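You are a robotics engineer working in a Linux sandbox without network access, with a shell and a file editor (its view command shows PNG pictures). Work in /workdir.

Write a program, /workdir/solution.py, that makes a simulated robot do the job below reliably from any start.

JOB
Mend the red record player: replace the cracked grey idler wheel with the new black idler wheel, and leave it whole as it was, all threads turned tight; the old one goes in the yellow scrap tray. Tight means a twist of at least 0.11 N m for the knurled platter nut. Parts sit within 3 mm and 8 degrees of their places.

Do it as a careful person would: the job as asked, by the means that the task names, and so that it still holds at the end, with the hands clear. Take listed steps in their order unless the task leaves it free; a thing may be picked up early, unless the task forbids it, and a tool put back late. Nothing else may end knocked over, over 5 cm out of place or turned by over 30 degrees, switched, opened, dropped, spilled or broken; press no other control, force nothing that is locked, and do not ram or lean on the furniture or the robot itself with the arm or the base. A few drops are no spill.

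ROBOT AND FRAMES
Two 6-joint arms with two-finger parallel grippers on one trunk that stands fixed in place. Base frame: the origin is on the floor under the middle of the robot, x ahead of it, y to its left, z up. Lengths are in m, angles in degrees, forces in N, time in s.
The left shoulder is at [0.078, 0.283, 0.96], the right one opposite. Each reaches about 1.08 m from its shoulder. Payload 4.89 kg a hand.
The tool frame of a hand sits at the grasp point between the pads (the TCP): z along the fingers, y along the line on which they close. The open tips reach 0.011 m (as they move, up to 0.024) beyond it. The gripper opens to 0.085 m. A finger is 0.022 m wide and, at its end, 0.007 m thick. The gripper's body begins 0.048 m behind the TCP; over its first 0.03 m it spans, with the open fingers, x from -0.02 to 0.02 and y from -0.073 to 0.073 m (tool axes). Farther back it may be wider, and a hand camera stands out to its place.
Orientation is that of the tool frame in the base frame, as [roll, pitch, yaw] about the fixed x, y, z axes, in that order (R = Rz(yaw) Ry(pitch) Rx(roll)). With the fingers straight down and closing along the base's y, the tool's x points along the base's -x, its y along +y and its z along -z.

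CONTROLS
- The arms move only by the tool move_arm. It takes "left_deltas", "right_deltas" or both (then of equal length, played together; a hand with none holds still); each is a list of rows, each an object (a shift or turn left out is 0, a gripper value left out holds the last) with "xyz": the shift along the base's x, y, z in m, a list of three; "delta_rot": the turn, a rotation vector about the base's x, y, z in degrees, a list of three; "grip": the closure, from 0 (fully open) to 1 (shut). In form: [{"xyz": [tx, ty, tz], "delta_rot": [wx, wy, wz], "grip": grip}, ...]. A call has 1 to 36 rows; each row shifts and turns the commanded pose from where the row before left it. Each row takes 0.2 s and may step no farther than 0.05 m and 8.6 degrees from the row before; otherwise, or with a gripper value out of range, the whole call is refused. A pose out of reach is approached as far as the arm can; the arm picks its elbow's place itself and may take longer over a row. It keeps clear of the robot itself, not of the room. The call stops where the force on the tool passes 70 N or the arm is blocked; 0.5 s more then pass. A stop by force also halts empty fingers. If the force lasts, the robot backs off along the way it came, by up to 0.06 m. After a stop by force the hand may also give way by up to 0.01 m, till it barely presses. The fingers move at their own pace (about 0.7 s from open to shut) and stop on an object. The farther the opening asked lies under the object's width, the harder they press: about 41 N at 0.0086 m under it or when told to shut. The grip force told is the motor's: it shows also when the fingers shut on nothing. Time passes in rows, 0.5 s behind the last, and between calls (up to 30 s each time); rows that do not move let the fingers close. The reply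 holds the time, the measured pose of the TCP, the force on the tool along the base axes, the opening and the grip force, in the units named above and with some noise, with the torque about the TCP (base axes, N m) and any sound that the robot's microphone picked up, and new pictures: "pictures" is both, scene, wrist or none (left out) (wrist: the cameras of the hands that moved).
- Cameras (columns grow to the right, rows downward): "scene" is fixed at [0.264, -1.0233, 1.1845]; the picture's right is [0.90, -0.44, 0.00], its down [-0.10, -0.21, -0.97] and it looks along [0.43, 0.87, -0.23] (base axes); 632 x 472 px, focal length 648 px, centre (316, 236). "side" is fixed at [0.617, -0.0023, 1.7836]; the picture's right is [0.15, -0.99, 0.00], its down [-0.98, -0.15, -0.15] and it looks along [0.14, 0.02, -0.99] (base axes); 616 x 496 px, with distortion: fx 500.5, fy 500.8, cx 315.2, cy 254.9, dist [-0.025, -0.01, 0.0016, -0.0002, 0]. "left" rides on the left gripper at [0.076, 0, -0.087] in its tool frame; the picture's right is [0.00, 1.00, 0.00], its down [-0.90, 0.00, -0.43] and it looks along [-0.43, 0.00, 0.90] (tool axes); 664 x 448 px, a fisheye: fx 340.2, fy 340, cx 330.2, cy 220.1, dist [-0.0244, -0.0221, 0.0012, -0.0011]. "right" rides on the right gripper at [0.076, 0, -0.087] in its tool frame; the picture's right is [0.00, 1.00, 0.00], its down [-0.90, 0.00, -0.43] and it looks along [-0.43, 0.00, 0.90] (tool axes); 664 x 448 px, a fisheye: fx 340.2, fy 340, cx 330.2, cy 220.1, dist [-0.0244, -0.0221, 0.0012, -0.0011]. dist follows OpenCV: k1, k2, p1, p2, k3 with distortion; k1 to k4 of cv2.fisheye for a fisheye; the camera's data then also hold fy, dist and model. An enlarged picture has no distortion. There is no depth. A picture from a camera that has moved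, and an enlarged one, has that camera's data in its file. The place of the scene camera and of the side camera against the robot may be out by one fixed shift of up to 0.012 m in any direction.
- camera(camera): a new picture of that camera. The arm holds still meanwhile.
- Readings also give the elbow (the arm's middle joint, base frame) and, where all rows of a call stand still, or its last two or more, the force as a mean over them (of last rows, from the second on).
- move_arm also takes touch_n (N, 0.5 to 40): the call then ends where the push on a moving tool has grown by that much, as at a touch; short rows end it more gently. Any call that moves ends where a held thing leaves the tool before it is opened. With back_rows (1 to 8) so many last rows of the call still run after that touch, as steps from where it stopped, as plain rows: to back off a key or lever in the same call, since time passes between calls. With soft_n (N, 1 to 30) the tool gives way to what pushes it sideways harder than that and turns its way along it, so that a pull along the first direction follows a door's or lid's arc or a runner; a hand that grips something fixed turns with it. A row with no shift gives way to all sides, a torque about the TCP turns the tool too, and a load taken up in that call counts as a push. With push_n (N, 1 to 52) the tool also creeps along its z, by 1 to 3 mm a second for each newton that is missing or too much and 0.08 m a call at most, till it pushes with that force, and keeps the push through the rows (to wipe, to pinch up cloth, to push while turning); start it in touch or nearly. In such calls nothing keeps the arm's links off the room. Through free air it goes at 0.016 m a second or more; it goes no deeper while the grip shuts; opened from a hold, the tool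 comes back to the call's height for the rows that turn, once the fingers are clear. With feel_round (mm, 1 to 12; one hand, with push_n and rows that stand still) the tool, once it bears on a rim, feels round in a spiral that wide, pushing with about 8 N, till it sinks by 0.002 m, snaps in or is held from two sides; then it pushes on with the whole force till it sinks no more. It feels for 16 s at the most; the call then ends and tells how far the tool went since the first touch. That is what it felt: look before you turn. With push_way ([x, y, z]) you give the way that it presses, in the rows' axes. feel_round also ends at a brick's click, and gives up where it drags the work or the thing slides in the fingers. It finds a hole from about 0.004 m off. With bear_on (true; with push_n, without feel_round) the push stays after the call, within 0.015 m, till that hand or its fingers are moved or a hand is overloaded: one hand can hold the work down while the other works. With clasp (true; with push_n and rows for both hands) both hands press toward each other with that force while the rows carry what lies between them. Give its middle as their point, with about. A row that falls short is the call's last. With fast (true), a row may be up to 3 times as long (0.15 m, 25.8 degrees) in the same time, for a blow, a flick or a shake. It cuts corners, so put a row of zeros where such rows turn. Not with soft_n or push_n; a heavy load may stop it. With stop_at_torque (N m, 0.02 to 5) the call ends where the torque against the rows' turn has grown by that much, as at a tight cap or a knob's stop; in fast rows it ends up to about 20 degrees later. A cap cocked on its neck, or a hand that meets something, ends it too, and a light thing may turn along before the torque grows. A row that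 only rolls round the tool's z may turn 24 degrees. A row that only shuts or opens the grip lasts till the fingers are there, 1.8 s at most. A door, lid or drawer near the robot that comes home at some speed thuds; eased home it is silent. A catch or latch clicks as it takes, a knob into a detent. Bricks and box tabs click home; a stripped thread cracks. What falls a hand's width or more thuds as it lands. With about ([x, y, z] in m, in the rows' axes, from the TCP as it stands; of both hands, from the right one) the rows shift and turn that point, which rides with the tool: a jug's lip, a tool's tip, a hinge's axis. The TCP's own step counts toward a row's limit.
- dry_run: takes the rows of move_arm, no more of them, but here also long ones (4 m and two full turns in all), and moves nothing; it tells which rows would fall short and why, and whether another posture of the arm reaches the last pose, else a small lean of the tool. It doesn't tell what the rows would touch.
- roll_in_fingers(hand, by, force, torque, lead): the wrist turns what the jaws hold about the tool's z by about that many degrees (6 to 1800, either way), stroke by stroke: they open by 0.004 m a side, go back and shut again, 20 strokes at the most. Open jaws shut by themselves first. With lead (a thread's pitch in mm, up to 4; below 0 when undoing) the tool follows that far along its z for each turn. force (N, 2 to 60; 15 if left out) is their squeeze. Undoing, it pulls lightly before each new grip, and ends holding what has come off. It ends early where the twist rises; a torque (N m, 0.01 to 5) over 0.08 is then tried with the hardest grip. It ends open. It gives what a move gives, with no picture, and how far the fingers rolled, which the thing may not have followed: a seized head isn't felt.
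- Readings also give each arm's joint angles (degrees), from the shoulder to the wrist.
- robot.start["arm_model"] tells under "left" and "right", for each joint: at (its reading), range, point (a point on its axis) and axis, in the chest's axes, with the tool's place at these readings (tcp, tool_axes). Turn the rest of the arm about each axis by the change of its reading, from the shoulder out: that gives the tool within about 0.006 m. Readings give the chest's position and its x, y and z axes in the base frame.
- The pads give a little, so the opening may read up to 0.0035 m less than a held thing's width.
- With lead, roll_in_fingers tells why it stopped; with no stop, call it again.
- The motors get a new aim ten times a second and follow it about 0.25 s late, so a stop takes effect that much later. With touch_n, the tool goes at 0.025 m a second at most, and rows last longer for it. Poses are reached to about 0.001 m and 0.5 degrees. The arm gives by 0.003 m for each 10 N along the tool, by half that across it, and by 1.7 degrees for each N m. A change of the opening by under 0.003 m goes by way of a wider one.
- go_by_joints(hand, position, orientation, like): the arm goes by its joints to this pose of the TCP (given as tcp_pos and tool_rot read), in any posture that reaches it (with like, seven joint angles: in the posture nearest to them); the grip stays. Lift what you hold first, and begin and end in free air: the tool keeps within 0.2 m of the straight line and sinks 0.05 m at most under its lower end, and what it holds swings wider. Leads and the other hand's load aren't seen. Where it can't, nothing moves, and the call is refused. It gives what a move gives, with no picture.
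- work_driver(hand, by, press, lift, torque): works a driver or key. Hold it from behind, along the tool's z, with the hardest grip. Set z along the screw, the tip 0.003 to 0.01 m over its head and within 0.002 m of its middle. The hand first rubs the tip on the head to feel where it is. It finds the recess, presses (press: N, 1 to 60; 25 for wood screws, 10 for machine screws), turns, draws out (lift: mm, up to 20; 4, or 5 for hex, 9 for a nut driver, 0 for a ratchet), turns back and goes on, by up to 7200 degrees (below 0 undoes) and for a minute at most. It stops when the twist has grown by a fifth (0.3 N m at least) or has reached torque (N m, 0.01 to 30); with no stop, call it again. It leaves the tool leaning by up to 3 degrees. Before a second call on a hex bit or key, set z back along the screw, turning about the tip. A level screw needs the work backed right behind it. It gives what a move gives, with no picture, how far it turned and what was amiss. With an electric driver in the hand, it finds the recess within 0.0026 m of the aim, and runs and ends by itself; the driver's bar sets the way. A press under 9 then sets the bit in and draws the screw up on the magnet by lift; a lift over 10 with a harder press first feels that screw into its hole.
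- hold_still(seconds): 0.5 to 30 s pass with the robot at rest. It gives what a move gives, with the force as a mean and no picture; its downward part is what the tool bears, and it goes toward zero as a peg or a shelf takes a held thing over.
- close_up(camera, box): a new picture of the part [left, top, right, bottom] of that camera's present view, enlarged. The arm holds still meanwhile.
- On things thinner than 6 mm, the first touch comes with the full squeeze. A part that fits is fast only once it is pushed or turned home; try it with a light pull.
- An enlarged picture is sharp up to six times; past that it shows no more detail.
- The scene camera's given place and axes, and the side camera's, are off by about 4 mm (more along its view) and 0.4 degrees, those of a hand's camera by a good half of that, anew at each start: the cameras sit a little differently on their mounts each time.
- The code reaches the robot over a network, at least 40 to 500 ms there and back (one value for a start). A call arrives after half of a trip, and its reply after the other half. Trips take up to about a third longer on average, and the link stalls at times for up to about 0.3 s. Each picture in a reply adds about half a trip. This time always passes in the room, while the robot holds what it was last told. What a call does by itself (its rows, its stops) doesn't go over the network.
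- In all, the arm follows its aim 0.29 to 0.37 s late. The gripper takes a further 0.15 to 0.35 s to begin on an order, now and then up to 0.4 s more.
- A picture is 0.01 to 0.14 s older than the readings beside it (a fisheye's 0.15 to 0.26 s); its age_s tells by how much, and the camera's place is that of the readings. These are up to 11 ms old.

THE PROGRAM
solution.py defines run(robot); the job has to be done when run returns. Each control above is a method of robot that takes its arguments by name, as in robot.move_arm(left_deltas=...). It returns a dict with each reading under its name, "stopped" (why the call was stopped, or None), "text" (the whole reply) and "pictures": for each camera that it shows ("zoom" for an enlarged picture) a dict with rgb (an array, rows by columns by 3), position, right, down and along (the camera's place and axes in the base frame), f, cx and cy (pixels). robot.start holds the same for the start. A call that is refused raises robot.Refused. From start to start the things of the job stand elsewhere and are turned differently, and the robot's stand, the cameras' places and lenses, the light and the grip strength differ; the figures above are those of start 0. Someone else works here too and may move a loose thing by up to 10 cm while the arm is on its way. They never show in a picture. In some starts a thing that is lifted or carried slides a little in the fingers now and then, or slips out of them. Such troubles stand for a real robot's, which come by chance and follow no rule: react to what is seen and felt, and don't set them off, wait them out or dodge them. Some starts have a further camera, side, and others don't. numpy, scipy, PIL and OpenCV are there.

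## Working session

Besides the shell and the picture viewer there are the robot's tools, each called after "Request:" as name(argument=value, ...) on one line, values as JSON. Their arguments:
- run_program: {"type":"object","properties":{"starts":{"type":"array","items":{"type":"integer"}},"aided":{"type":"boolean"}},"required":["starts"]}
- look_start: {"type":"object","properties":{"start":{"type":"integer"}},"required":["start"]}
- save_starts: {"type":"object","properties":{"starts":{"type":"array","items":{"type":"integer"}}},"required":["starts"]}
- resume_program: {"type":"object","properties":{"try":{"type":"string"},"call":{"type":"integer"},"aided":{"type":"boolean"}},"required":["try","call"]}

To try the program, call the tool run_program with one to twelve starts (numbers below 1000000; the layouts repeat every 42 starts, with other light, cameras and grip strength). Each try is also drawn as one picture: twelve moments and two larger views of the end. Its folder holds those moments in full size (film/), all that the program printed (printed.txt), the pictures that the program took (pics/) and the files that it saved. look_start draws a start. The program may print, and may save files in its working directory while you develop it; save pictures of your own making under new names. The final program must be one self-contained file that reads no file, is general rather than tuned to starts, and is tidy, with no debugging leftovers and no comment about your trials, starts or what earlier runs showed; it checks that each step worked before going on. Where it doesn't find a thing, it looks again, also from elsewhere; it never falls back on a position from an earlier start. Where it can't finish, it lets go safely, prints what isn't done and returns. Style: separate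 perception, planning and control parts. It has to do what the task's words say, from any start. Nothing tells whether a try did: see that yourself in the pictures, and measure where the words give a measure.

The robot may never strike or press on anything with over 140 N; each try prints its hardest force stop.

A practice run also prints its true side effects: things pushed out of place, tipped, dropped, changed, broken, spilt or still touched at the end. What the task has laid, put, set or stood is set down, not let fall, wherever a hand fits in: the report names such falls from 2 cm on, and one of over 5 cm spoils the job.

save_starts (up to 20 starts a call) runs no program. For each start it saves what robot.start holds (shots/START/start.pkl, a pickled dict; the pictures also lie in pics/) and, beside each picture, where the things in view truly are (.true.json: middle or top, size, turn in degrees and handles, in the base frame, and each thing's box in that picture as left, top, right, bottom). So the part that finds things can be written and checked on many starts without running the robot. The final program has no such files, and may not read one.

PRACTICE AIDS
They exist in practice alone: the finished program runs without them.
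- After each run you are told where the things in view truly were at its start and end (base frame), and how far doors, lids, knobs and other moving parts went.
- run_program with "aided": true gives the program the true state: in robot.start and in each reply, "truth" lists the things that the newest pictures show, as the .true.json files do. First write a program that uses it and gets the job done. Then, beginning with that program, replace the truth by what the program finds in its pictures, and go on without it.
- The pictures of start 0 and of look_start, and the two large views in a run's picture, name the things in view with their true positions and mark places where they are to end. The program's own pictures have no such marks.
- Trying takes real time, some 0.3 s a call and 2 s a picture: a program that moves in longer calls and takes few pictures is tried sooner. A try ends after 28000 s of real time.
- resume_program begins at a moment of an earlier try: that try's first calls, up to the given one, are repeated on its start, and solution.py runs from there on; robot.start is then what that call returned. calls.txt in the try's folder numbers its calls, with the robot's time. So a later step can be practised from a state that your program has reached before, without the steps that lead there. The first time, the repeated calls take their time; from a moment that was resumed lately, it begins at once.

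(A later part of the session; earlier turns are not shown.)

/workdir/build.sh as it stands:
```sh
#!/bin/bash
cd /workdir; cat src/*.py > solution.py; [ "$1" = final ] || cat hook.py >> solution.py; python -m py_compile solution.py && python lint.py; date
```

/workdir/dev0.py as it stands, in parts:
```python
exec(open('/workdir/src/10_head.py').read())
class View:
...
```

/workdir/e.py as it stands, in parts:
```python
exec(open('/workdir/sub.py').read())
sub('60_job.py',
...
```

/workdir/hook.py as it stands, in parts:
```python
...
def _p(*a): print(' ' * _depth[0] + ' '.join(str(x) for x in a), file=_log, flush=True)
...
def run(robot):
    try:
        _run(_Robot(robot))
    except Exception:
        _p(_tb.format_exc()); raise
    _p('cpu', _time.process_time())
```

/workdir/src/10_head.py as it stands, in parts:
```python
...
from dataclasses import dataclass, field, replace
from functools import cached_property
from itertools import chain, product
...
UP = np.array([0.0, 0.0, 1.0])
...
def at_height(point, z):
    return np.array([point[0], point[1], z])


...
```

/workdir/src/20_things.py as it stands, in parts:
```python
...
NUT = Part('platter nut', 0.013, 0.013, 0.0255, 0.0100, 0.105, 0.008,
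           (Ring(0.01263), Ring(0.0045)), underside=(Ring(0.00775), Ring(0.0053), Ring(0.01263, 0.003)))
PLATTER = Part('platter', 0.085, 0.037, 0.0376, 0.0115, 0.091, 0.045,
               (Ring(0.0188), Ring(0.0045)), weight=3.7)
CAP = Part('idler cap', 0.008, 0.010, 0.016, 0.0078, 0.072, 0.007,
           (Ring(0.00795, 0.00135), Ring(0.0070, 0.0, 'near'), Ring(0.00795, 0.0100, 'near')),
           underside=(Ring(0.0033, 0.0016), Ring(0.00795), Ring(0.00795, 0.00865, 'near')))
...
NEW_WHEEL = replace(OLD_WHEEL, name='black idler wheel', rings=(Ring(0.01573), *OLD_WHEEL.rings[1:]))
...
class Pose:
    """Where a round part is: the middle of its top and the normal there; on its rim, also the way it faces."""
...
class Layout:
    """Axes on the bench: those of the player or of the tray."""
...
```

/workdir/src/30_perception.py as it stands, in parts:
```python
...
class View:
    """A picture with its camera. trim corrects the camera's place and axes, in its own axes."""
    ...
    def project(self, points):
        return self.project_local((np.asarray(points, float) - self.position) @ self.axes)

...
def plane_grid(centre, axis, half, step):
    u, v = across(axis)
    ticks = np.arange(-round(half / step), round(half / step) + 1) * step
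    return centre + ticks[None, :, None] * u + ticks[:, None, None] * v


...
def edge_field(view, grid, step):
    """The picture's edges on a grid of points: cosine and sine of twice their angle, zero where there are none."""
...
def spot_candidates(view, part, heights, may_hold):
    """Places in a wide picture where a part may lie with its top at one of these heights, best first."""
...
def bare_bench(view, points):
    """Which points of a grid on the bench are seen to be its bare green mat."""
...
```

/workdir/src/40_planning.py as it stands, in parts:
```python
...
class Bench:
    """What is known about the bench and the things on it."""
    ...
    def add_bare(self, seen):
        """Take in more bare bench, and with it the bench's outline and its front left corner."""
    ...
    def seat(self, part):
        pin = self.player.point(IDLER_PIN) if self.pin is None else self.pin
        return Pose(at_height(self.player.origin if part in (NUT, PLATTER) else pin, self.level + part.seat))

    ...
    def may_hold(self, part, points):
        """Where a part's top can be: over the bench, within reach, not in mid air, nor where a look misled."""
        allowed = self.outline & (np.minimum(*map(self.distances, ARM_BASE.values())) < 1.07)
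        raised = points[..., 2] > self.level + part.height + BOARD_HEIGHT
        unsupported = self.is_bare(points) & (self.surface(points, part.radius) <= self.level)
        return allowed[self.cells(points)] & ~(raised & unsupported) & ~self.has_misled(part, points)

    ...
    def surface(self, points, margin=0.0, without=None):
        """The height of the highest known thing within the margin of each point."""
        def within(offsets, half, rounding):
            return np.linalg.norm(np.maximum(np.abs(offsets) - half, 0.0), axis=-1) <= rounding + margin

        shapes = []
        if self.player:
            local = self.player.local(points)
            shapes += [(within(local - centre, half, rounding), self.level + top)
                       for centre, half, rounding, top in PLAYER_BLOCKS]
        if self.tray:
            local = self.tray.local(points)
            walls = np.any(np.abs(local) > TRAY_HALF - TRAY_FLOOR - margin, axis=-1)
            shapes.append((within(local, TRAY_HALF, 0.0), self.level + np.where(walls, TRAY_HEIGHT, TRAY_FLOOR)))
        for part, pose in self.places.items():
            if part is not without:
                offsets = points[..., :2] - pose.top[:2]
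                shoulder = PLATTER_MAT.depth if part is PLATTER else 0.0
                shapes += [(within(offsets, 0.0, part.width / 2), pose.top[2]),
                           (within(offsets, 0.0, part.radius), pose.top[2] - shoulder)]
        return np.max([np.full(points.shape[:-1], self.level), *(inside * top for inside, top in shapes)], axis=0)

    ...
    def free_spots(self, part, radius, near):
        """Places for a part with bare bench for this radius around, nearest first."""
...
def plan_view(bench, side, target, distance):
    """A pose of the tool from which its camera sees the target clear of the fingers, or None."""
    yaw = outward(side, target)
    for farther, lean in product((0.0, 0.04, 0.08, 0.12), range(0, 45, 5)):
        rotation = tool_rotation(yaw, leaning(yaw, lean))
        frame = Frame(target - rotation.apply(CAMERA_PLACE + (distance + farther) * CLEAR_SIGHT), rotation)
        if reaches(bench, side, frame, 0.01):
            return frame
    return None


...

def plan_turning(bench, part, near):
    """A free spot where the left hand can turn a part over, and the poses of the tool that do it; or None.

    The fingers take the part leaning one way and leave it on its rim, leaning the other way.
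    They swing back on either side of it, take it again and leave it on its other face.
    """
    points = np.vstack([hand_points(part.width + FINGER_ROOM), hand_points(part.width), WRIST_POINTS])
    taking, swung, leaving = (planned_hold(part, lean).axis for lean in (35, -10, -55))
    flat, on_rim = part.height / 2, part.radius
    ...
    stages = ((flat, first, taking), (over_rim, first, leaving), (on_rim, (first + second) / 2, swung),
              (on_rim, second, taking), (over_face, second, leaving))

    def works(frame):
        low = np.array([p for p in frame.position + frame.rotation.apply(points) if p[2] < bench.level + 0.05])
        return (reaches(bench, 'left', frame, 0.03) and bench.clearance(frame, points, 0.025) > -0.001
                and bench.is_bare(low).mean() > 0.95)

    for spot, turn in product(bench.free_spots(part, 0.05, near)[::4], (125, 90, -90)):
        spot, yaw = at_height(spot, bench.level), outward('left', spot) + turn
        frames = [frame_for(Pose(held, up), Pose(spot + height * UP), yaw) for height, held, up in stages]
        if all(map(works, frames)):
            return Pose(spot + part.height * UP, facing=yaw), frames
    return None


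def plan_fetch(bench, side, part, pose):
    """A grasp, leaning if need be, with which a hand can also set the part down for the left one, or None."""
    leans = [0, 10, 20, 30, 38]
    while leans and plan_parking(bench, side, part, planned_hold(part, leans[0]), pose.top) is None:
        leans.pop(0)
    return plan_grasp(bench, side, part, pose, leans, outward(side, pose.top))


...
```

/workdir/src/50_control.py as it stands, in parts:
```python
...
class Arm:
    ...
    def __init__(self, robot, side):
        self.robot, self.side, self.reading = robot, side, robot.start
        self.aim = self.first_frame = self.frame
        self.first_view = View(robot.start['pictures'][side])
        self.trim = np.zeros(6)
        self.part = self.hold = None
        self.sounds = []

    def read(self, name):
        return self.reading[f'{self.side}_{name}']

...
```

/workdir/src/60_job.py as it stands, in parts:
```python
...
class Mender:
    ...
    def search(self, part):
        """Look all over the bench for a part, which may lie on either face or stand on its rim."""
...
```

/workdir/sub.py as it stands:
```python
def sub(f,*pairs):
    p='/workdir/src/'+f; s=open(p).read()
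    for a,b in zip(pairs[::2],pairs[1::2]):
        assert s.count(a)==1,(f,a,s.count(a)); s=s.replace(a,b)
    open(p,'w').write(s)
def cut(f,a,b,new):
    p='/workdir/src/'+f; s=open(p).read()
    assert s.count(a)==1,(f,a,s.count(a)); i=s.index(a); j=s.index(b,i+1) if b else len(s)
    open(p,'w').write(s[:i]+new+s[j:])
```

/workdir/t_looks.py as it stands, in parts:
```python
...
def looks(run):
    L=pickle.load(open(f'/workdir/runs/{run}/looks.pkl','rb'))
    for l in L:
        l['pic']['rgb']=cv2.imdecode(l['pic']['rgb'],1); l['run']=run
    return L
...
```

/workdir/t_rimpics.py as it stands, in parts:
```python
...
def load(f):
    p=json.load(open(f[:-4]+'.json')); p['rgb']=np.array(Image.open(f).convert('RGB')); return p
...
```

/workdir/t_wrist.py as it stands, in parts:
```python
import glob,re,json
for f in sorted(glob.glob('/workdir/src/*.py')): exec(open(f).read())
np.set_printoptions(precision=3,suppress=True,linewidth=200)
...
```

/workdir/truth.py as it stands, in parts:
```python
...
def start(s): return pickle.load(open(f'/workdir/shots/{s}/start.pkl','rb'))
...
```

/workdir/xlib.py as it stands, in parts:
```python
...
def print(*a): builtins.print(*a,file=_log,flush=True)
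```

```bash
cd /workdir && python - <<'EOF'
exec(open('/workdir/sub.py').read())
sub('40_planning.py', "        return np.max([np.full(points.shape[:-1], self.level), *(inside * top for inside, top in shapes)], axis=0)",
 "        return reduce(np.maximum, (inside * top for inside, top in shapes), np.full(points.shape[:-1], self.level))")
sub('10_head.py', "import cached_property", "import cached_property, reduce")
EOF
cat > t_mem.py <<'EOF'
import resource, pickle, glob, time, tracemalloc
exec(''.join(open(f).read() for f in sorted(glob.glob('src/*.py'))))
s = pickle.load(open(sorted(glob.glob('shots/*/start.pkl'))[0], 'rb'))
b = Bench(); v = View(s['pictures']['left']); b.add_bare(bare_bench(v, b.grid))
b.player = Layout(np.array([0.85, 0.2, 0.82]), -90.0); b.tray = Layout(np.array([0.75, -0.2, 0.74]), -90.0); b.places = {p: b.seat(p) for p in (NUT, PLATTER, CAP)}
tracemalloc.start()
def peak(tag, f):
    tracemalloc.reset_peak(); t = time.time(); f(); print(tag, tracemalloc.get_traced_memory()[1] >> 20, 'MB', round(time.time() - t, 2), 's')
g = plane_grid(np.array([0.8, 0.3, 0.75]), UP, 0.33, 0.001)
peak('project', lambda: v.project(g)); peak('edge', lambda: edge_field(v, g, 0.001)); peak('may', lambda: b.may_hold(NUT, g))
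for part in (NUT, CAP, NEW_WHEEL, PLATTER): peak(part.name, lambda: spot_candidates(v, part, [0.747, 0.79, 0.83], b.may_hold))
EOF
python t_mem.py; python - <<'EOF'
import pickle,cv2
L=pickle.load(open('/workdir/runs/037_start1016/looks.pkl','rb')); print(cv2.imdecode(L[-1]['pic']['rgb'],1).shape)
EOF
```

```text
project 47 MB 0.06 s
edge 62 MB 0.13 s
may 53 MB 0.23 s
platter nut 104 MB 1.78 s
idler cap 108 MB 2.52 s
black idler wheel 113 MB 2.27 s
platter 74 MB 1.18 s
(664, 664, 3)
```

```bash
cd /workdir && cat show.sh; f() { grep -v "\. fit" runs/037_start$1/log.txt | awk -v a="#$2 " -v b="#$3 " 'index($0,a){f=1} f{print} index($0,b){exit}' | cut -c1-${4:-150}; echo; }; f 1010 149 156; f 1013 136 142; f 1013 436 446;  f 1033 180 194
```

```text
show () 
{ 
    awk -v a="#$2 " -v b="#$3 " 'index($0,a){p=1} p{print} index($0,b){exit}' runs/$1/log.txt | grep -v '\. fit' | sed 's/stopped in row/stop/; s/(left hand): //; s/the force on the tool changed by as much as was asked.*arm back.//; s/; the commanded pose is now the[a-z ]*//; s/the force on the tool changed by as much as was asked; the/F/' | cut -c1-${4:-230}
}
    #149 close_up {'camera': 'left', 'box': [286, 191, 381, 286]}
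       T white idler cap [0.787, 0.001, 0.735] [0.73, 0.74]
    = follow_part P[787.3  -0.4 740.4] t0.7
   = look_closely P[787.7  -0.1 739.7] t0.0
   #150 t316 l 4  F[787.8   0.  768.5] y44 t0 f [-0.2, 0.2, -0.5] tz -0.02 gap 30.3  
   #151 t318 l 5 {'touch_n': 4.0} F[787.5  -0.5 756.5] y44 t0 f [0.6, -0.6, -0.1] tz 0.0 gap 30.3  
  = approach P[787.7  -0.1 739.7] t0.0
  #152 t319 l 2  F[787.5  -0.4 756.4] y44 t0 f [0.2, -0.5, 0.3] tz 0.0 gap 15.8  
 = pick P[787.7  -0.1 739.7] t0.0
> turn_over
 > turning_spot idler cap
  !! TROUBLE there is no room to turn the idler cap over @call 152
> free_hands
 #153 t322 l 8 {'touch_n': 12.0} F[787.2   0.1 770.2] y44 t0 f [0.9, 0.6, 0.5] tz 0.01 gap 15.8  
 > park left
  > set_down left F[785.8  -0.2 756.4] y44 t0
   #154 t325 l 6  F[785.9  -0.2 768.5] y44 t0 f [-0.1, -0.4, -0.1] tz -0.02 gap 15.8  
   #155 t327 l 12 {'touch_n': 3.0} F[785.6  -0.1 756.4] y44 t0 f [-0.6, -0.4, 0.8] tz 0.02 gap 15.8 stopped in row 11 (left hand): the force on the to
   #156 t329 l 1  F[785.6   0.  756.4] y44 t0 f [0.1, 0.7, 0.1] tz 0.03 gap 29.8  

  #136 t288 l 1  F[702.5 504.3 755.8] y10 t0 f [0.2, 0.5, -0.9] tz -0.02 gap 30.0  
  #137 t289 l 2  F[701.5 503.9 790.9] y10 t0 f [-0.5, 0.6, 0.2] tz -0.02 gap 30.0  
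 #138 t294 l 24  F[711.2 495.9 776.8] y133 t35 f [0.4, 1.2, 0.5] tz 0.02 gap 30.0  
 > quarter_turn idler cap P[702.  504.  739.8] t0.0 f132 F[710.7 494.5 756.5] y132 t35 F[687.3 520.  753.2] y132 t55
  #139 t297 l 9 {'touch_n': 6.0} F[711.  495.7 756.6] y133 t35 f [0.3, 1.0, -0.2] tz 0.01 gap 30.0  
  #140 t298 l 2  F[712.1 495.  759.3] y133 t35 f [1.6, -2.2, 6.7] tz 0.04 gap 0.2  
  #141 t300 l 1  F[712.1 495.  759.5] y133 t35 f [0.6, 0.0, -0.3] tz 0.01 gap 30.0  
  !! TROUBLE the idler cap could not be turned over @call 141
> free_hands
 #142 t301 l 2  F[711.4 495.6 776.2] y133 t35 f [-0.2, -0.5, -0.6] tz 0.02 gap 30.0  

   #436 t927 l 2  F[665.3 442.1 756.9] y10 t0 f [0.8, 0.0, 0.0] tz 0.02 gap 25.8  
  = pick P[665.5 442.4 742.8] t0.0
  > turn_over
   > turning_spot platter nut
   = turning_spot [P[666.  444.  742.8] t0.0 f92, [F[666.4 433.8 756.2] y92 t35, F[665.2 463.9 753. ] y92 t55, F[665.8 448.  762.3] y92 t10]]
   > set_down left F[665.8 444.  756.9] y10 t0
    #437 t930 l 6  F[665.8 443.9 769.1] y11 t0 f [0.2, -0.4, -0.3] tz 0.0 gap 25.8  
    #438 t933 l 12 {'touch_n': 3.0} F[666.  444.1 757. ] y11 t0 f [0.0, -0.6, 0.5] tz 0.0 gap 25.8 stopped in row 11 (left hand): the force on the too
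    #439 t934 l 1  F[666.  444.1 757. ] y11 t0 f [0.2, -0.4, -0.2] tz 0.02 gap 39.5  
    #440 t936 l 2  F[666.3 443.6 792.4] y10 t0 f [0.0, -0.1, -0.7] tz 0.04 gap 39.5  
   #441 t940 l 19  F[665.7 433.7 775.4] y92 t35 f [-0.1, 0.0, -1.0] tz 0.02 gap 39.5  
   > quarter_turn platter nut P[666.  444.  742.8] t0.0 f92 F[666.4 433.8 756.2] y92 t35 F[665.2 463.9 753. ] y92 t55
    #442 t943 l 8 {'touch_n': 6.0} F[665.8 433.8 755.5] y92 t35 f [-0.2, 0.4, -1.6] tz 0.01 gap 39.5  
    #443 t945 l 2  F[665.9 433.7 756. ] y92 t35 f [0.7, -0.3, 2.0] tz 0.0 gap 25.7  
    #444 t947 l 27  F[666.7 436.8 790. ] y92 t29 f [-0.2, -0.4, -0.9] tz 0.0 gap 0.0 stopped in row 10 (left hand): the held thing left the tool; the 
    !! TROUBLE the platter nut slipped out of the fingers @call 444
> free_hands
 #445 t949 l 1  F[666.9 436.5 790.2] y92 t30 f [0.1, 0.1, -0.3] tz 0.01 gap 14.0  
 #446 t950 l 2  F[666.7 436.3 810.1] y92 t30 f [0.7, -0.5, 1.4] tz -0.02 gap 14.0  

   #180 close_up {'camera': 'left', 'box': [274, 226, 380, 332]}
      T black idler wheel [0.876, 0.228, 0.787] [0.782, 0.791]
      T white idler cap [0.876, 0.229, 0.814] [0.809, 0.82]
   = find_held_part P[875.4 228.5 819.4] t8.6
  #181 t400 l 5  F[878.9 232.1 829.2] y27 t9 f [-0.2, -0.2, 0.0] tz 0.04 gap 16.0  
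  #182 t401 l 2  F[878.9 232.  829.3] y27 t9 f [-0.5, 0.8, 0.9] tz -0.01 gap 16.0  
  #183 t403 l 12 {'touch_n': 4.0} F[878.6 231.4 823. ] y27 t9 f [1.2, -0.2, 0.0] tz 0.01 gap 16.0 stopped in row 7 (left hand): the force on the tool 
  #184 t405 l 8 {'touch_n': 4.0} F[878.7 231.  821. ] y27 t9 f [0.9, 0.6, 0.9] tz -0.01 gap 16.0 stopped in row 5 (left hand): the force on the tool c
 > snap_on
  #185 t408 l 12 {'touch_n': 13.0} F[879.2 230.8 820.6] y27 t9 f [-0.9, 0.1, 2.6] tz -0.03 gap 16.0 stopped in row 11 (left hand): the force on the to
  #186 t411 l 12 {'touch_n': 22.0} F[879.1 230.6 818.6] y26 t9 f [-5.8, -0.3, 21.2] tz -0.07 gap 16.0  heard: snap
 > confirm_seated idler cap
  #187 t414 l 1  F[879.  231.1 818.6] y27 t9 f [0.4, 0.2, -0.1] tz 0.0 gap 30.2  
  #188 t415 l 4  F[876.5 232.2 843.1] y27 t8 f [0.3, 0.4, 0.5] tz 0.05 gap 30.2  
  #189 t417 l 4  F[879.2 230.9 853.1] y27 t8 f [0.4, -0.5, 0.3] tz -0.03 gap 30.2  
  > look_closely left idler cap P[876.1 228.2 801.8] t0.0
   #190 close_up {'camera': 'left', 'box': [286, 196, 380, 290]}
      T black idler wheel [0.876, 0.228, 0.787] [0.782, 0.791]
      T white idler cap [0.876, 0.228, 0.797] [0.792, 0.802]
   = follow_part None
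  !! TROUBLE the idler cap is not seen on its seat @call 190
> free_hands
 #191 t418 l 2  F[879.4 230.9 873.3] y27 t8 f [-0.8, 0.6, -0.6] tz 0.02 gap 30.2  
> put_on idler cap
 > take idler cap
  > bring_within_reach idler cap
   > search idler cap
    > look_at left [876.1 228.2 729.8] 0.3
     #192 t421 l 11  F[895.6 224.4 935.9] y-13 t0 f [0.1, -1.0, -0.6] tz -0.01 gap 85.2  
     #193 camera {'camera': 'left'}
    = look_at .
    > identify left . idler cap [0.7443, 0.7908] []
     = spot_candidates [P[877.2 226.8 790.8] t0.0, P[929.2 137.8 790.8] t0.0, P[905.2 153.8 790.8] t0.0]
     #194 close_up {'camera': 'left', 'box': [293, 118, 358, 184]}
```

```bash
cd /workdir && . ./show.sh; show 037_start1033 194 232 140 | grep -v "  T "; grep -n "\. fit" -A0 runs/037_start1033/log.txt >/dev/null; awk '/#190 /{f=1} f{print} /#191 /{exit}' runs/037_start1033/log.txt | cut -c1-120; ls runs/037_start1033/pics | tail -40 | tr '\n' ' '
```

```text
     #194 close_up {'camera': 'left', 'box': [293, 118, 358, 184]}
     = recognise_part P[877.  228.4 797.9] t13.5
    = identify P[877.  228.4 797.9] t13.5
  > pick left idler cap .
   > approach left idler cap .
    #195 t427 l 9  F[866.8 228.8 852.2] y6 t13 f [0.7, 0.4, -0.3] tz 0.01 gap 29.5  
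    > look_closely left idler cap P[876.1 228.6 801.8] t13.5
     #196 close_up {'camera': 'left', 'box': [282, 185, 378, 281]}
     = follow_part P[875.1 228.2 801.6] t10.6
    = look_closely P[874.9 228.2 801.8] t10.6
    #197 t430 l 8  F[869.9 227.7 826.9] y27 t10 f [-0.5, -0.1, 0.1] tz -0.01 gap 29.5  
    #198 t431 l 5 {'touch_n': 4.0} F[872.6 227.7 818.2] y27 t10 f [0.5, -0.7, 0.1] tz 0.0 gap 29.5  
   = approach P[874.9 228.2 801.8] t10.6
   #199 t433 l 2  F[872.6 227.5 818.2] y27 t10 f [0.0, -0.7, 0.1] tz -0.01 gap 16.0  
   > note_post idler cap P[874.9 228.2 801.8] t10.6
   #200 t435 l 4 {'touch_n': 25.0} F[871.9 228.  833.5] y27 t10 f [-0.1, -0.1, -0.2] tz -0.01 gap 16.0  heard: pop
  = pick P[874.9 228.2 801.8] t10.6
 > lower_onto_post 26.62 0.0035
  #201 t437 l 9  F[875.9 226.8 835. ] y27 t0 f [0.0, 0.1, 0.6] tz 0.03 gap 16.0  
  > check_hold left
   #202 close_up {'camera': 'left', 'box': [274, 228, 381, 335]}
   = find_held_part P[876.2 227.1 818.3] t10.2
  #203 t440 l 5  F[872.1 226.2 827.5] y27 t10 f [0.4, -0.6, -1.0] tz 0.0 gap 16.0  
  #204 t441 l 2  F[872.1 227.6 827.9] y27 t10 f [0.6, 0.9, -0.3] tz 0.0 gap 16.0  
  #205 t442 l 2  F[872.8 227.  827.9] y27 t10 f [-0.5, 0.2, 0.6] tz 0.0 gap 16.0  
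  #206 t444 l 12 {'touch_n': 4.0} F[873.6 226.2 822.9] y27 t10 f [-0.9, 0.2, 1.9] tz -0.01 gap 16.0 stop 7 F c 
  #207 t446 l 8 {'touch_n': 4.0} F[873.2 226.3 822.4] y27 t10 f [-1.0, 0.0, 0.6] tz 0.0 gap 16.0 stop 4 F c 
  #208 t448 l 8 {'touch_n': 4.0} F[873.2 226.5 819.4] y27 t10 f [-1.0, 0.0, 1.3] tz 0.03 gap 16.0 stop 6 F c 
 > snap_on
  #209 t450 l 12 {'touch_n': 13.0} F[872.7 226.9 818.1] y27 t10 f [0.3, 1.2, 0.7] tz -0.03 gap 16.0 stop 8 F c heard: snap
 > confirm_seated idler cap
  #210 t451 l 1  F[872.7 226.9 818.1] y27 t10 f [-0.3, 0.9, 0.3] tz 0.0 gap 30.4  
  #211 t453 l 4  F[873.1 226.7 854.3] y27 t10 f [0.0, -0.2, -0.3] tz 0.0 gap 30.4  
  > look_closely left idler cap P[876.1 228.2 801.8] t0.0
   #212 close_up {'camera': 'left', 'box': [285, 178, 381, 274]}
   = follow_part P[876.2 228.3 801.7] t0.7
  = look_closely P[876.1 228.3 801.8] t0.0
> put_on platter
 > take platter
  > bring_within_reach platter
  > pick left platter .
   > approach left platter .
    #213 t457 l 15  F[809.7 480.3 812.4] y26 t0 f [-0.4, 0.3, 0.8] tz 0.02 gap 51.5  
    > look_closely left platter P[810.1 480.3 766.8] t0.0 f116
     #214 close_up {'camera': 'left', 'box': [254, 171, 401, 318]}
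     = follow_part P[809.7 480.4 767. ] t0.9
    = look_closely P[809.8 480.5 766.8] t0.0
    #215 t459 l 4  F[810.2 481.4 794.3] y26 t0 f [0.3, 0.1, 0.0] tz -0.01 gap 51.5  
    #216 t461 l 7 {'touch_n': 4.0} F[809.2 479.5 777.9] y26 t0 f [0.0, 0.5, -0.9] tz 0.0 gap 51.5  
   = approach P[809.8 480.5 766.8] t0.0
   #217 t463 l 2  F[809.1 479.6 778. ] y26 t0 f [-0.8, 1.0, -0.5] tz 0.05 gap 38.0  
  = pick P[809.8 480.5 766.8] t0.0
 > lower_onto_post 26.62 0.0035
  #218 t468 l 19  F[895.4 283.6 886.6] y27 t0 f [-0.7, 0.0, -3.3] tz 0.0 gap 38.0  
  > check_hold left
   #219 close_up {'camera': 'left', 'box': [242, 208, 412, 378]}
   = find_held_part P[896.1 284.4 874.9] t0.1
  #220 t470 l 2  F[894.9 284.1 880.2] y27 t0 f [-0.6, 0.2, -2.7] tz 0.01 gap 38.0  
  #221 t471 l 2  F[893.7 283.5 881. ] y27 t0 f [0.1, 0.3, -3.8] tz 0.0 gap 38.0  
  #222 t477 l 36 {'touch_n': 7.7} F[893.5 282.6 850.1] y26 t0 f [0.3, 1.4, -1.2] tz -0.03 gap 38.0 stop 25 F  
  #223 t481 l 17 {'touch_n': 7.7} F[894.1 282.9 832.2] y26 t0 f [0.2, -0.6, -2.9] tz 0.02 gap 38.0 stop 17 F  
 > confirm_seated platter
  #224 t482 l 1  F[894.4 281.4 831.9] y26 t0 f [0.1, 0.0, -0.2] tz 0.0 gap 52.4  
  #225 t484 l 4  F[895.2 283.3 866.7] y26 t0 f [-0.4, -0.6, 0.0] tz 0.05 gap 52.4  
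  > look_closely left platter P[894.6 283.8 820.8] t0.0
   #226 close_up {'camera': 'left', 'box': [256, 170, 403, 316]}
   = follow_part P[893.8 283.6 822. ] t0.4
  = look_closely P[894.4 283.9 820.8] t0.0
HARNESS FLIP platter nut
> take platter nut
 > bring_within_reach platter nut
 > pick left platter nut .
  > approach left platter nut .
   #227 t488 l 14  F[760.4 204.  792.2] y26 t0 f [0.8, 1.1, 0.9] tz 0.01 gap 39.5  
   > look_closely left platter nut P[761.5 205.1 742.8] t0.0 f116
    #228 close_up {'camera': 'left', 'box': [270, 184, 387, 301]}
    = follow_part P[762.3 206.  743.3] t1.7
   = look_closely P[762.6 206.1 742.8] t0.0
   #229 t490 l 4  F[761.7 205.5 770. ] y26 t0 f [0.1, -0.1, 0.7] tz -0.03 gap 39.5  
   #230 t492 l 6 {'touch_n': 4.0} F[763.  207.2 756.6] y26 t0 f [0.4, -0.8, 0.4] tz -0.01 gap 39.5  
  = approach P[762.6 206.1 742.8] t0.0
  #231 t494 l 2  F[762.9 207.2 756.7] y27 t0 f [-0.7, 0.1, 1.1] tz -0.01 gap 24.9  
 = pick P[762.6 206.1 742.8] t0.0
> turn_over
 > turning_spot platter nut
 = turning_spot [P[714.  204.  742.8] t0.0 f107, [F[716.9 194.2 756.2] y107 t35, F[708.3 223.1 753. ] y107 t55, F[712.8 207.9 762.3] y107 t1
 > set_down left F[714.7 204.4 756.7] y27 t0
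  #232 t496 l 9  F[714.6 204.6 768.6] y27 t0 f [0.4, 0.0, -0.2] tz 0.0 gap 24.9  
   #190 close_up {'camera': 'left', 'box': [286, 196, 380, 290]}
      T black idler wheel [0.876, 0.228, 0.787] [0.782, 0.791]
      T white idler cap [0.876, 0.228, 0.797] [0.792, 0.802]
    . fit P[876.3 228.3 800.9] t0.2 support 0.69
    . fit P[874.6 227.6 803.8] t6.1 support 0.68
   = follow_part None
  !! TROUBLE the idler cap is not seen on its seat @call 190
> free_hands
 #191 t418 l 2  F[879.4 230.9 873.3] y27 t8 f [-0.8, 0.6, -0.6] tz 0.02 gap 30.2  
182_zoom.json 182_zoom.png 185_left.json 185_left.png 186_zoom.json 186_zoom.png 188_zoom.json 188_zoom.png 214_zoom.json 214_zoom.png 219_zoom.json 219_zoom.png 230_zoom.json 230_zoom.png 233_left.json 233_left.png 234_zoom.json 234_zoom.png 237_zoom.json 237_zoom.png 243_zoom.json 243_zoom.png 254_zoom.json 254_zoom.png 256_zoom.json 256_zoom.png 261_zoom.json 261_zoom.png 269_zoom.json 269_zoom.png 271_zoom.json 271_zoom.png 295_zoom.json 295_zoom.png 320_zoom.json 320_zoom.png 325_zoom.json 325_zoom.png 377_zoom.json 377_zoom.png 
```

```bash
cd /workdir && . ./show.sh; show 037_start1010 156 172 140 | grep -v "  T "; show 037_start1029 243 252 140 | grep -v "  T "; grep -n "note_if_on_rim\|lies where\|> approach\|lay_flat" runs/037_start1029/log.txt | tail -22 | cut -c1-120
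```

```text
   #156 t329 l 1  F[785.6   0.  756.4] y44 t0 f [0.1, 0.7, 0.1] tz 0.03 gap 29.8  
   #157 t330 l 2  F[785.7  -1.1 792.1] y44 t0 f [0.2, -0.4, 0.5] tz 0.01 gap 29.8  
 #158 t331 l 2  F[786.   -0.4 811.2] y44 t0 f [0.4, -0.1, 0.7] tz 0.03 gap 29.8  
HARNESS FLIP idler cap
> take idler cap
 > bring_within_reach idler cap
 > pick left idler cap .
  > approach left idler cap .
   #159 t332 l 4  F[785.8   0.5 792.7] y44 t0 f [-0.1, 0.2, -0.6] tz 0.02 gap 29.8  
   > look_closely left idler cap P[785.8   0.1 739.7] t0.0 f134
    #160 close_up {'camera': 'left', 'box': [285, 189, 379, 284]}
    = follow_part P[786.5  -0.9 740.2] t0.7
   = look_closely P[786.7  -0.7 739.7] t0.0
   #161 t334 l 4  F[786.9   1.  767.7] y44 t0 f [0.1, -0.9, 0.4] tz 0.0 gap 29.8  
   #162 t336 l 5 {'touch_n': 4.0} F[786.5  -0.3 756.4] y44 t0 f [-0.4, -0.2, -0.6] tz 0.03 gap 29.8  
  = approach P[786.7  -0.7 739.7] t0.0
  #163 t338 l 2  F[786.4  -0.4 756.4] y44 t0 f [0.0, -0.1, 0.3] tz 0.02 gap 16.1  
 = pick P[786.7  -0.7 739.7] t0.0
> turn_over
 > turning_spot idler cap
 = turning_spot [P[714.  516.  739.7] t0.0 f98, [F[715.9 503.2 756.4] y98 t35, F[710.8 537.5 753.1] y98 t55, F[713.3 520.9 761.3] y98 t10]]
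 > set_down left F[714.  516.  756.4] y44 t0
  #164 t344 l 28  F[714.5 515.6 769.2] y44 t0 f [-0.1, 0.2, -0.5] tz -0.01 gap 16.1  
  #165 t347 l 12 {'touch_n': 3.0} F[713.8 515.4 756.6] y44 t0 f [1.1, 0.0, 0.7] tz 0.01 gap 16.1 stop 11 F  
  #166 t348 l 1  F[713.9 515.4 756.6] y44 t1 f [0.6, -0.3, 0.7] tz 0.03 gap 29.9  
  #167 t350 l 2  F[714.9 517.2 791.8] y44 t1 f [-0.2, 0.6, 0.1] tz -0.03 gap 29.9  
 #168 t353 l 14  F[715.7 503.5 775.3] y98 t35 f [0.0, -0.2, 0.5] tz 0.02 gap 29.9  
 > quarter_turn idler cap P[714.  516.  739.7] t0.0 f98 F[715.9 503.2 756.4] y98 t35 F[710.8 537.5 753.1] y98 t55
  #169 t356 l 8 {'touch_n': 6.0} F[715.8 503.1 755.9] y98 t35 f [0.3, -1.1, 0.7] tz 0.03 gap 29.9  
  #170 t357 l 2  F[715.9 503.  756.2] y98 t35 f [0.2, 0.9, 2.0] tz 0.01 gap 16.0  
  #171 t363 l 27  F[711.3 536.7 755.6] y98 t55 f [0.2, -0.4, 0.5] tz 0.0 gap 16.0  
  #172 t364 l 3 {'touch_n': 6.0} F[710.6 537.7 752.9] y98 t55 f [-0.1, 0.4, 2.8] tz 0.0 gap 16.0  
     #243 close_up {'camera': 'left', 'box': [192, 255, 261, 323]}
     = recognise_part None
     #244 close_up {'camera': 'left', 'box': [70, 66, 130, 126]}
     = recognise_part None
     #245 close_up {'camera': 'left', 'box': [137, 248, 201, 313]}
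     = recognise_part None
    > look_at left [950.  400.  729.8] 0.3
     #246 t568 l 10  F[949.1 400.2 937.5] y-1 t5 f [-0.6, -0.5, 0.4] tz 0.04 gap 85.3  
     #247 camera {'camera': 'left'}
    = look_at .
    > identify left . platter nut [0.7473, 0.7938, 0.8298] [[., P[725.9 587.5 742.8] t0.0], [., P[725.9 587.5 742.8] t0.0], [., P[947.4 379.
     = spot_candidates [P[1078.7  304.9  747.3] t0.0, P[922.7 401.9 747.3] t0.0, P[818.7 183.9 747.3] t0.0]
     #248 close_up {'camera': 'left', 'box': [211, 236, 271, 296]}
     = recognise_part P[1094.   299.3  730.3] t17.2
    = identify P[1094.   299.3  730.3] t17.2
   > pick left platter nut .
    > approach left platter nut .
     !! TROUBLE the platter nut lies where no hand can take it @call 248
> free_hands
> start_nut
 > take platter nut
  > bring_within_reach platter nut
   > search platter nut
    > look_at left [725.9 587.5 729.8] 0.3
     #249 t575 l 11  F[742.5 593.1 937. ] y14 t0 f [-0.3, 0.4, -0.1] tz -0.01 gap 85.3  
     #250 camera {'camera': 'left'}
    = look_at .
    > identify left . platter nut [0.7473, 0.7938, 0.8298] []
     = spot_candidates [P[948.1 379.1 747.3] t0.0, P[725.1 583.1 747.3] t0.0, P[755.1 448.1 747.3] t0.0]
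     #251 close_up {'camera': 'left', 'box': [88, 258, 148, 318]}
     = recognise_part None
     #252 close_up {'camera': 'left', 'box': [290, 104, 357, 170]}
75:  > approach right black idler wheel .
98:   > approach left platter nut .
164:   > approach left platter .
189:   > approach left idler cap .
216:   > approach left grey idler wheel .
256:   > approach left black idler wheel .
300:  > approach left idler cap .
342:   > approach left idler cap .
385:   > approach left idler cap .
431:   > approach left platter .
470:  > approach left platter nut .
504:   > approach left platter nut .
764:    > approach left platter nut .
765:     !! TROUBLE the platter nut lies where no hand can take it @call 248
1125:    > approach left platter nut .
1126:     !! TROUBLE the platter nut lies where no hand can take it @call 283
1840:    > note_if_on_rim platter nut [[., P[725.9 587.5 742.8] t0.0], [., P[725.9 587.5 742.8] t0.0], [., P[947.4 379.5
1841:    = note_if_on_rim True
1842:   > lay_flat platter nut
1846:      > approach left platter nut (rim) .
1873:   > approach left platter nut .
1916:   > approach left platter nut .
```

```bash
cd /workdir && cat > t_pics.py <<'EOF'
import sys, pickle, cv2, numpy as np
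L = pickle.load(open(f'runs/{sys.argv[1]}/looks.pkl', 'rb')); want = list(map(int, sys.argv[2:]))
ims = []
for l in L:
    if l['call'] in want:
        im = cv2.resize(cv2.imdecode(l['pic']['rgb'], 1), (400, 400))[..., ::-1].copy()
        cv2.putText(im, f"#{l['call']} {l['fn']}", (5, 18), 0, 0.6, (0, 0, 255), 2); ims.append(im)
while len(ims) % 3: ims.append(0 * ims[0])
cv2.imwrite('m.png', np.vstack([np.hstack(ims[i:i + 3]) for i in range(0, len(ims), 3)]))
EOF
grep -n "close_up" runs/037_start1033/log.txt | awk -F'#' '{print $2}' | cut -d' ' -f1 | tr '\n' ' '; python t_pics.py 037_start1033 175 180 190 196 202 212
```

```text
4 13 17 19 21 24 26 36 83 93 103 116 118 123 128 130 146 150 152 175 180 190 194 196 202 212 214 219 226 228 250 273 278 326 
```

View /workdir/m.png

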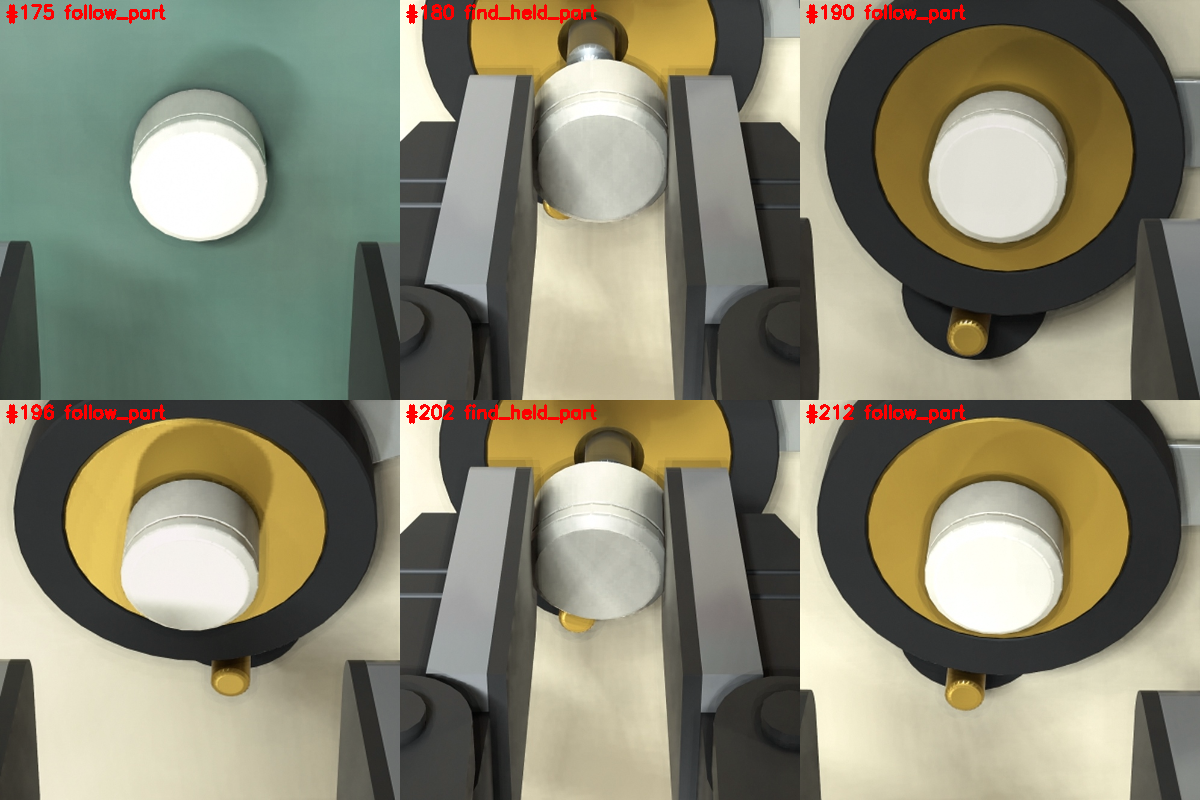

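```bash
cd /workdir && ls runs/033_start52/pics | head -8 && cat runs/033_start52/pics/000_left.json | head -c 600; echo; grep -n "def " xlib.py; grep -h "find_player_yaw\|find_tray\|calibrate_camera\|> set_down" runs/033_start52/log.txt | cut -c1-120
```

```text
000_left.json
000_left.png
000_right.json
000_right.png
000_scene.json
000_scene.png
000_side.json
000_side.png
{"position": [0.4973, 0.3394, 1.104], "right": [0.0014, 1.0, -0.0006], "down": [0.9021, -0.0009, 0.4316], "along": [0.4316, -0.0012, -0.9021], "f": 340.2, "cx": 330.2, "cy": 220.1, "fy": 340.0, "dist": [-0.0244, -0.0221, 0.0012, -0.0011], "model": "fisheye", "age_s": 0.2}
4:def down(yaw=0,lean=0):
7:    def __init__(s,robot): s.robot=robot; s.r=robot.start; s.keys=set(robot.start)
8:    def p(s,h): return np.array(s.r[h+'_tcp_pos'])
9:    def R(s,h): return Rot.from_euler('xyz',s.r[h+'_tool_rot'],degrees=True)
10:    def show(s,h,tag=''):
14:    def rows(s,h,rows,tag='',**k):
16:    def go(s,h,p,R=None,step=0.04,grip=None,tag='go',**k):
22:    def by(s,h,d,n=1,w=(0,0,0),**k):
24:    def grip(s,h,g,**k): return s.rows(h,[{'grip':g}],'grip%.2f'%g,**k)
25:    def hold(s,h,t=0.5): s.r=s.robot.hold_still(seconds=t); s.show(h,'hold')
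26:    def zoom(s,h,box=(250,200,410,320)):
28:    def tr(s,r=None,names=('nut','platter','wheel','cap','red record')):
31:    def fine(s,h,p,R,tol=0.0004,n=4):
40:def print(*a): builtins.print(*a,file=_log,flush=True)
 = find_tray None
 = find_tray L[ 788.1 -148.5  744. ] y-69.9
  = find_player_yaw -128
 = calibrate_camera [P[896.6 161.2 834.7] t0.0, 0.85, [ 0.3  0.3  0.9 -2.4  0.1  0.1]]
  > set_down right F[754.1 -40.3 754.6] y29 t38
  > set_down left F[750.3 227.8 757.2] y-38 t0
  > set_down left F[773.9 360.1 777.9] y-38 t0
  > set_down left F[713.9 180.1 757.3] y-38 t0
 = find_tray L[ 789.  -148.8  743.7] y-69.9
 > set_down left F[ 787.6 -147.7  758.9] y-38 t6
 = find_tray L[ 788.8 -148.6  743.7] y-69.9
```

```bash
cd /workdir && cat > t_bench.py <<'EOF'
import re, glob, json, sys, time, pickle
exec(''.join(open(f).read() for f in sorted(glob.glob('/workdir/src/*.py'))))
num = r'\[\s*(-?[\d.]+)\s+(-?[\d.]+)\s+(-?[\d.]+)\s*\]'
def vec(l): return np.array(re.search(num, l).groups(), float) / 1000
def bench_of(d):
    b = Bench(); L = open(d + '/log.txt').read().split('\n')
    files = sorted(glob.glob(d + '/pics/*_left.png') + glob.glob(d + '/pics/*_right.png'))
    for f in files[:6]:
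        p = json.load(open(f[:-3] + 'json')); p['rgb'] = cv2.imread(f)[..., ::-1]
        b.add_bare(bare_bench(View(p), b.grid))
    b.player = Layout(vec([l for l in L if '= calibrate_camera' in l][0]), float([l for l in L if 'find_player_yaw' in l][0].split()[-1]))
    t = [l for l in L if '= find_tray L' in l][0]; b.tray = Layout(vec(t), float(t.split('y')[-1]))
    def parked(name):
        i = [k for k, l in enumerate(L) if l == '> take_off ' + name][-1]
        return vec([l for l in L[i:] if '> set_down' in l][0])
    b.parked = {p: Pose(at_height(parked(p.name), b.level + p.height)) for p in (NUT, PLATTER, CAP)}
    b.platter_spot = b.parked[PLATTER].top
    return b
def benches(*runs):
    return [(d[5:], bench_of(d)) for d in sorted(sum((glob.glob(f'runs/{n}_*') for n in runs), []))]
EOF
cat > t_turn.py <<'EOF'
exec(open('/workdir/t_bench.py').read())
src = open('src/40_planning.py').read(); fn = src[src.index('def plan_turning'):src.index('def plan_fetch')]
fn = fn.replace('[::4]', '[::3]').replace('return Pose(spot + part.height * UP, facing=yaw), frames', 'yield spot, turn').replace('    return None\n', '').replace('0.025)', 'MARGIN)').replace('(125, 90, -90)', 'TURNS')
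exec(fn); TURNS = (125, 90, -90)
for name, b in benches('033', '034'):
    out = []
    for MARGIN in (0.010, 0.025):
        b.places = {NUT: b.parked[NUT], PLATTER: b.parked[PLATTER]}
        t = time.time(); r = list(plan_turning(b, CAP, b.parked[CAP].top)); out.append((MARGIN, len(r), [sum(x[1] == k for x in r) for k in TURNS]))
    print(name, len(b.free_spots(CAP, 0.05, b.player.origin)), out, round(time.time() - t, 1), flush=True)
EOF
python t_turn.py
```

```text
033_start51 1183 [(0.01, 81, [30, 25, 26]), (0.025, 75, [26, 25, 24])] 1.0
033_start52 1112 [(0.01, 23, [13, 7, 3]), (0.025, 21, [13, 7, 1])] 0.8
033_start53 1076 [(0.01, 42, [21, 13, 8]), (0.025, 41, [21, 13, 7])] 0.9
033_start54 793 [(0.01, 8, [3, 5, 0]), (0.025, 8, [3, 5, 0])] 0.6
033_start55 1166 [(0.01, 124, [56, 31, 37]), (0.025, 107, [49, 26, 32])] 1.1
033_start56 1108 [(0.01, 59, [33, 16, 10]), (0.025, 56, [32, 16, 8])] 0.9
033_start57 1208 [(0.01, 77, [26, 21, 30]), (0.025, 65, [24, 18, 23])] 1.0
033_start59 1121 [(0.01, 132, [61, 33, 38]), (0.025, 104, [48, 28, 28])] 1.0
033_start60 875 [(0.01, 46, [15, 15, 16]), (0.025, 36, [15, 12, 9])] 0.7
033_start61 1062 [(0.01, 32, [8, 15, 9]), (0.025, 26, [8, 13, 5])] 0.8
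033_start62 1077 [(0.01, 132, [38, 49, 45]), (0.025, 108, [30, 41, 37])] 1.0
033_start63 814 [(0.01, 10, [0, 4, 6]), (0.025, 9, [0, 3, 6])] 0.6
034_start1008 1191 [(0.01, 16, [10, 4, 2]), (0.025, 15, [10, 4, 1])] 0.9
034_start1024 1117 [(0.01, 115, [38, 38, 39]), (0.025, 101, [33, 35, 33])] 1.0
034_start1030 1196 [(0.01, 54, [32, 13, 9]), (0.025, 50, [30, 13, 7])] 1.0
034_start1031 784 [(0.01, 57, [18, 17, 22]), (0.025, 46, [15, 16, 15])] 0.7
034_start1032 1085 [(0.01, 120, [54, 34, 32]), (0.025, 104, [50, 30, 24])] 1.0
034_start1033 1073 [(0.01, 84, [19, 35, 30]), (0.025, 72, [17, 29, 26])] 0.9
034_start1034 1168 [(0.01, 73, [39, 20, 14]), (0.025, 67, [35, 20, 12])] 1.0
034_start1035 1017 [(0.01, 9, [4, 5, 0]), (0.025, 7, [2, 5, 0])] 0.8
034_start1036 986 [(0.01, 10, [4, 6, 0]), (0.025, 10, [4, 6, 0])] 0.8
034_start1037 1208 [(0.01, 69, [28, 25, 16]), (0.025, 65, [28, 25, 12])] 1.0
034_start1038 1056 [(0.01, 111, [38, 36, 37]), (0.025, 94, [33, 32, 29])] 0.9
034_start1039 989 [(0.01, 88, [40, 24, 24]), (0.025, 76, [37, 21, 18])] 0.9
```

```bash
cd /workdir && python - <<'EOF'
exec(open('/workdir/sub.py').read())
sub('40_planning.py', "bench.free_spots(part, 0.05, near)[::4]", "bench.free_spots(part, 0.05, near)")
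s = open('hook.py').read().replace("_p('cpu', _time.process_time())", "import resource; _p('cpu', round(_time.process_time()), 'MB', resource.getrusage(resource.RUSAGE_SELF).ru_maxrss // 1024)")
open('hook.py', 'w').write(s)
EOF
rm -rf runs/00* runs/01* runs/02[0-1]_* ; ./build.sh; cp -r src src_bak038
```

```text
unused: [] long lines: [] lines 1603
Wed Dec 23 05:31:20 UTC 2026
```

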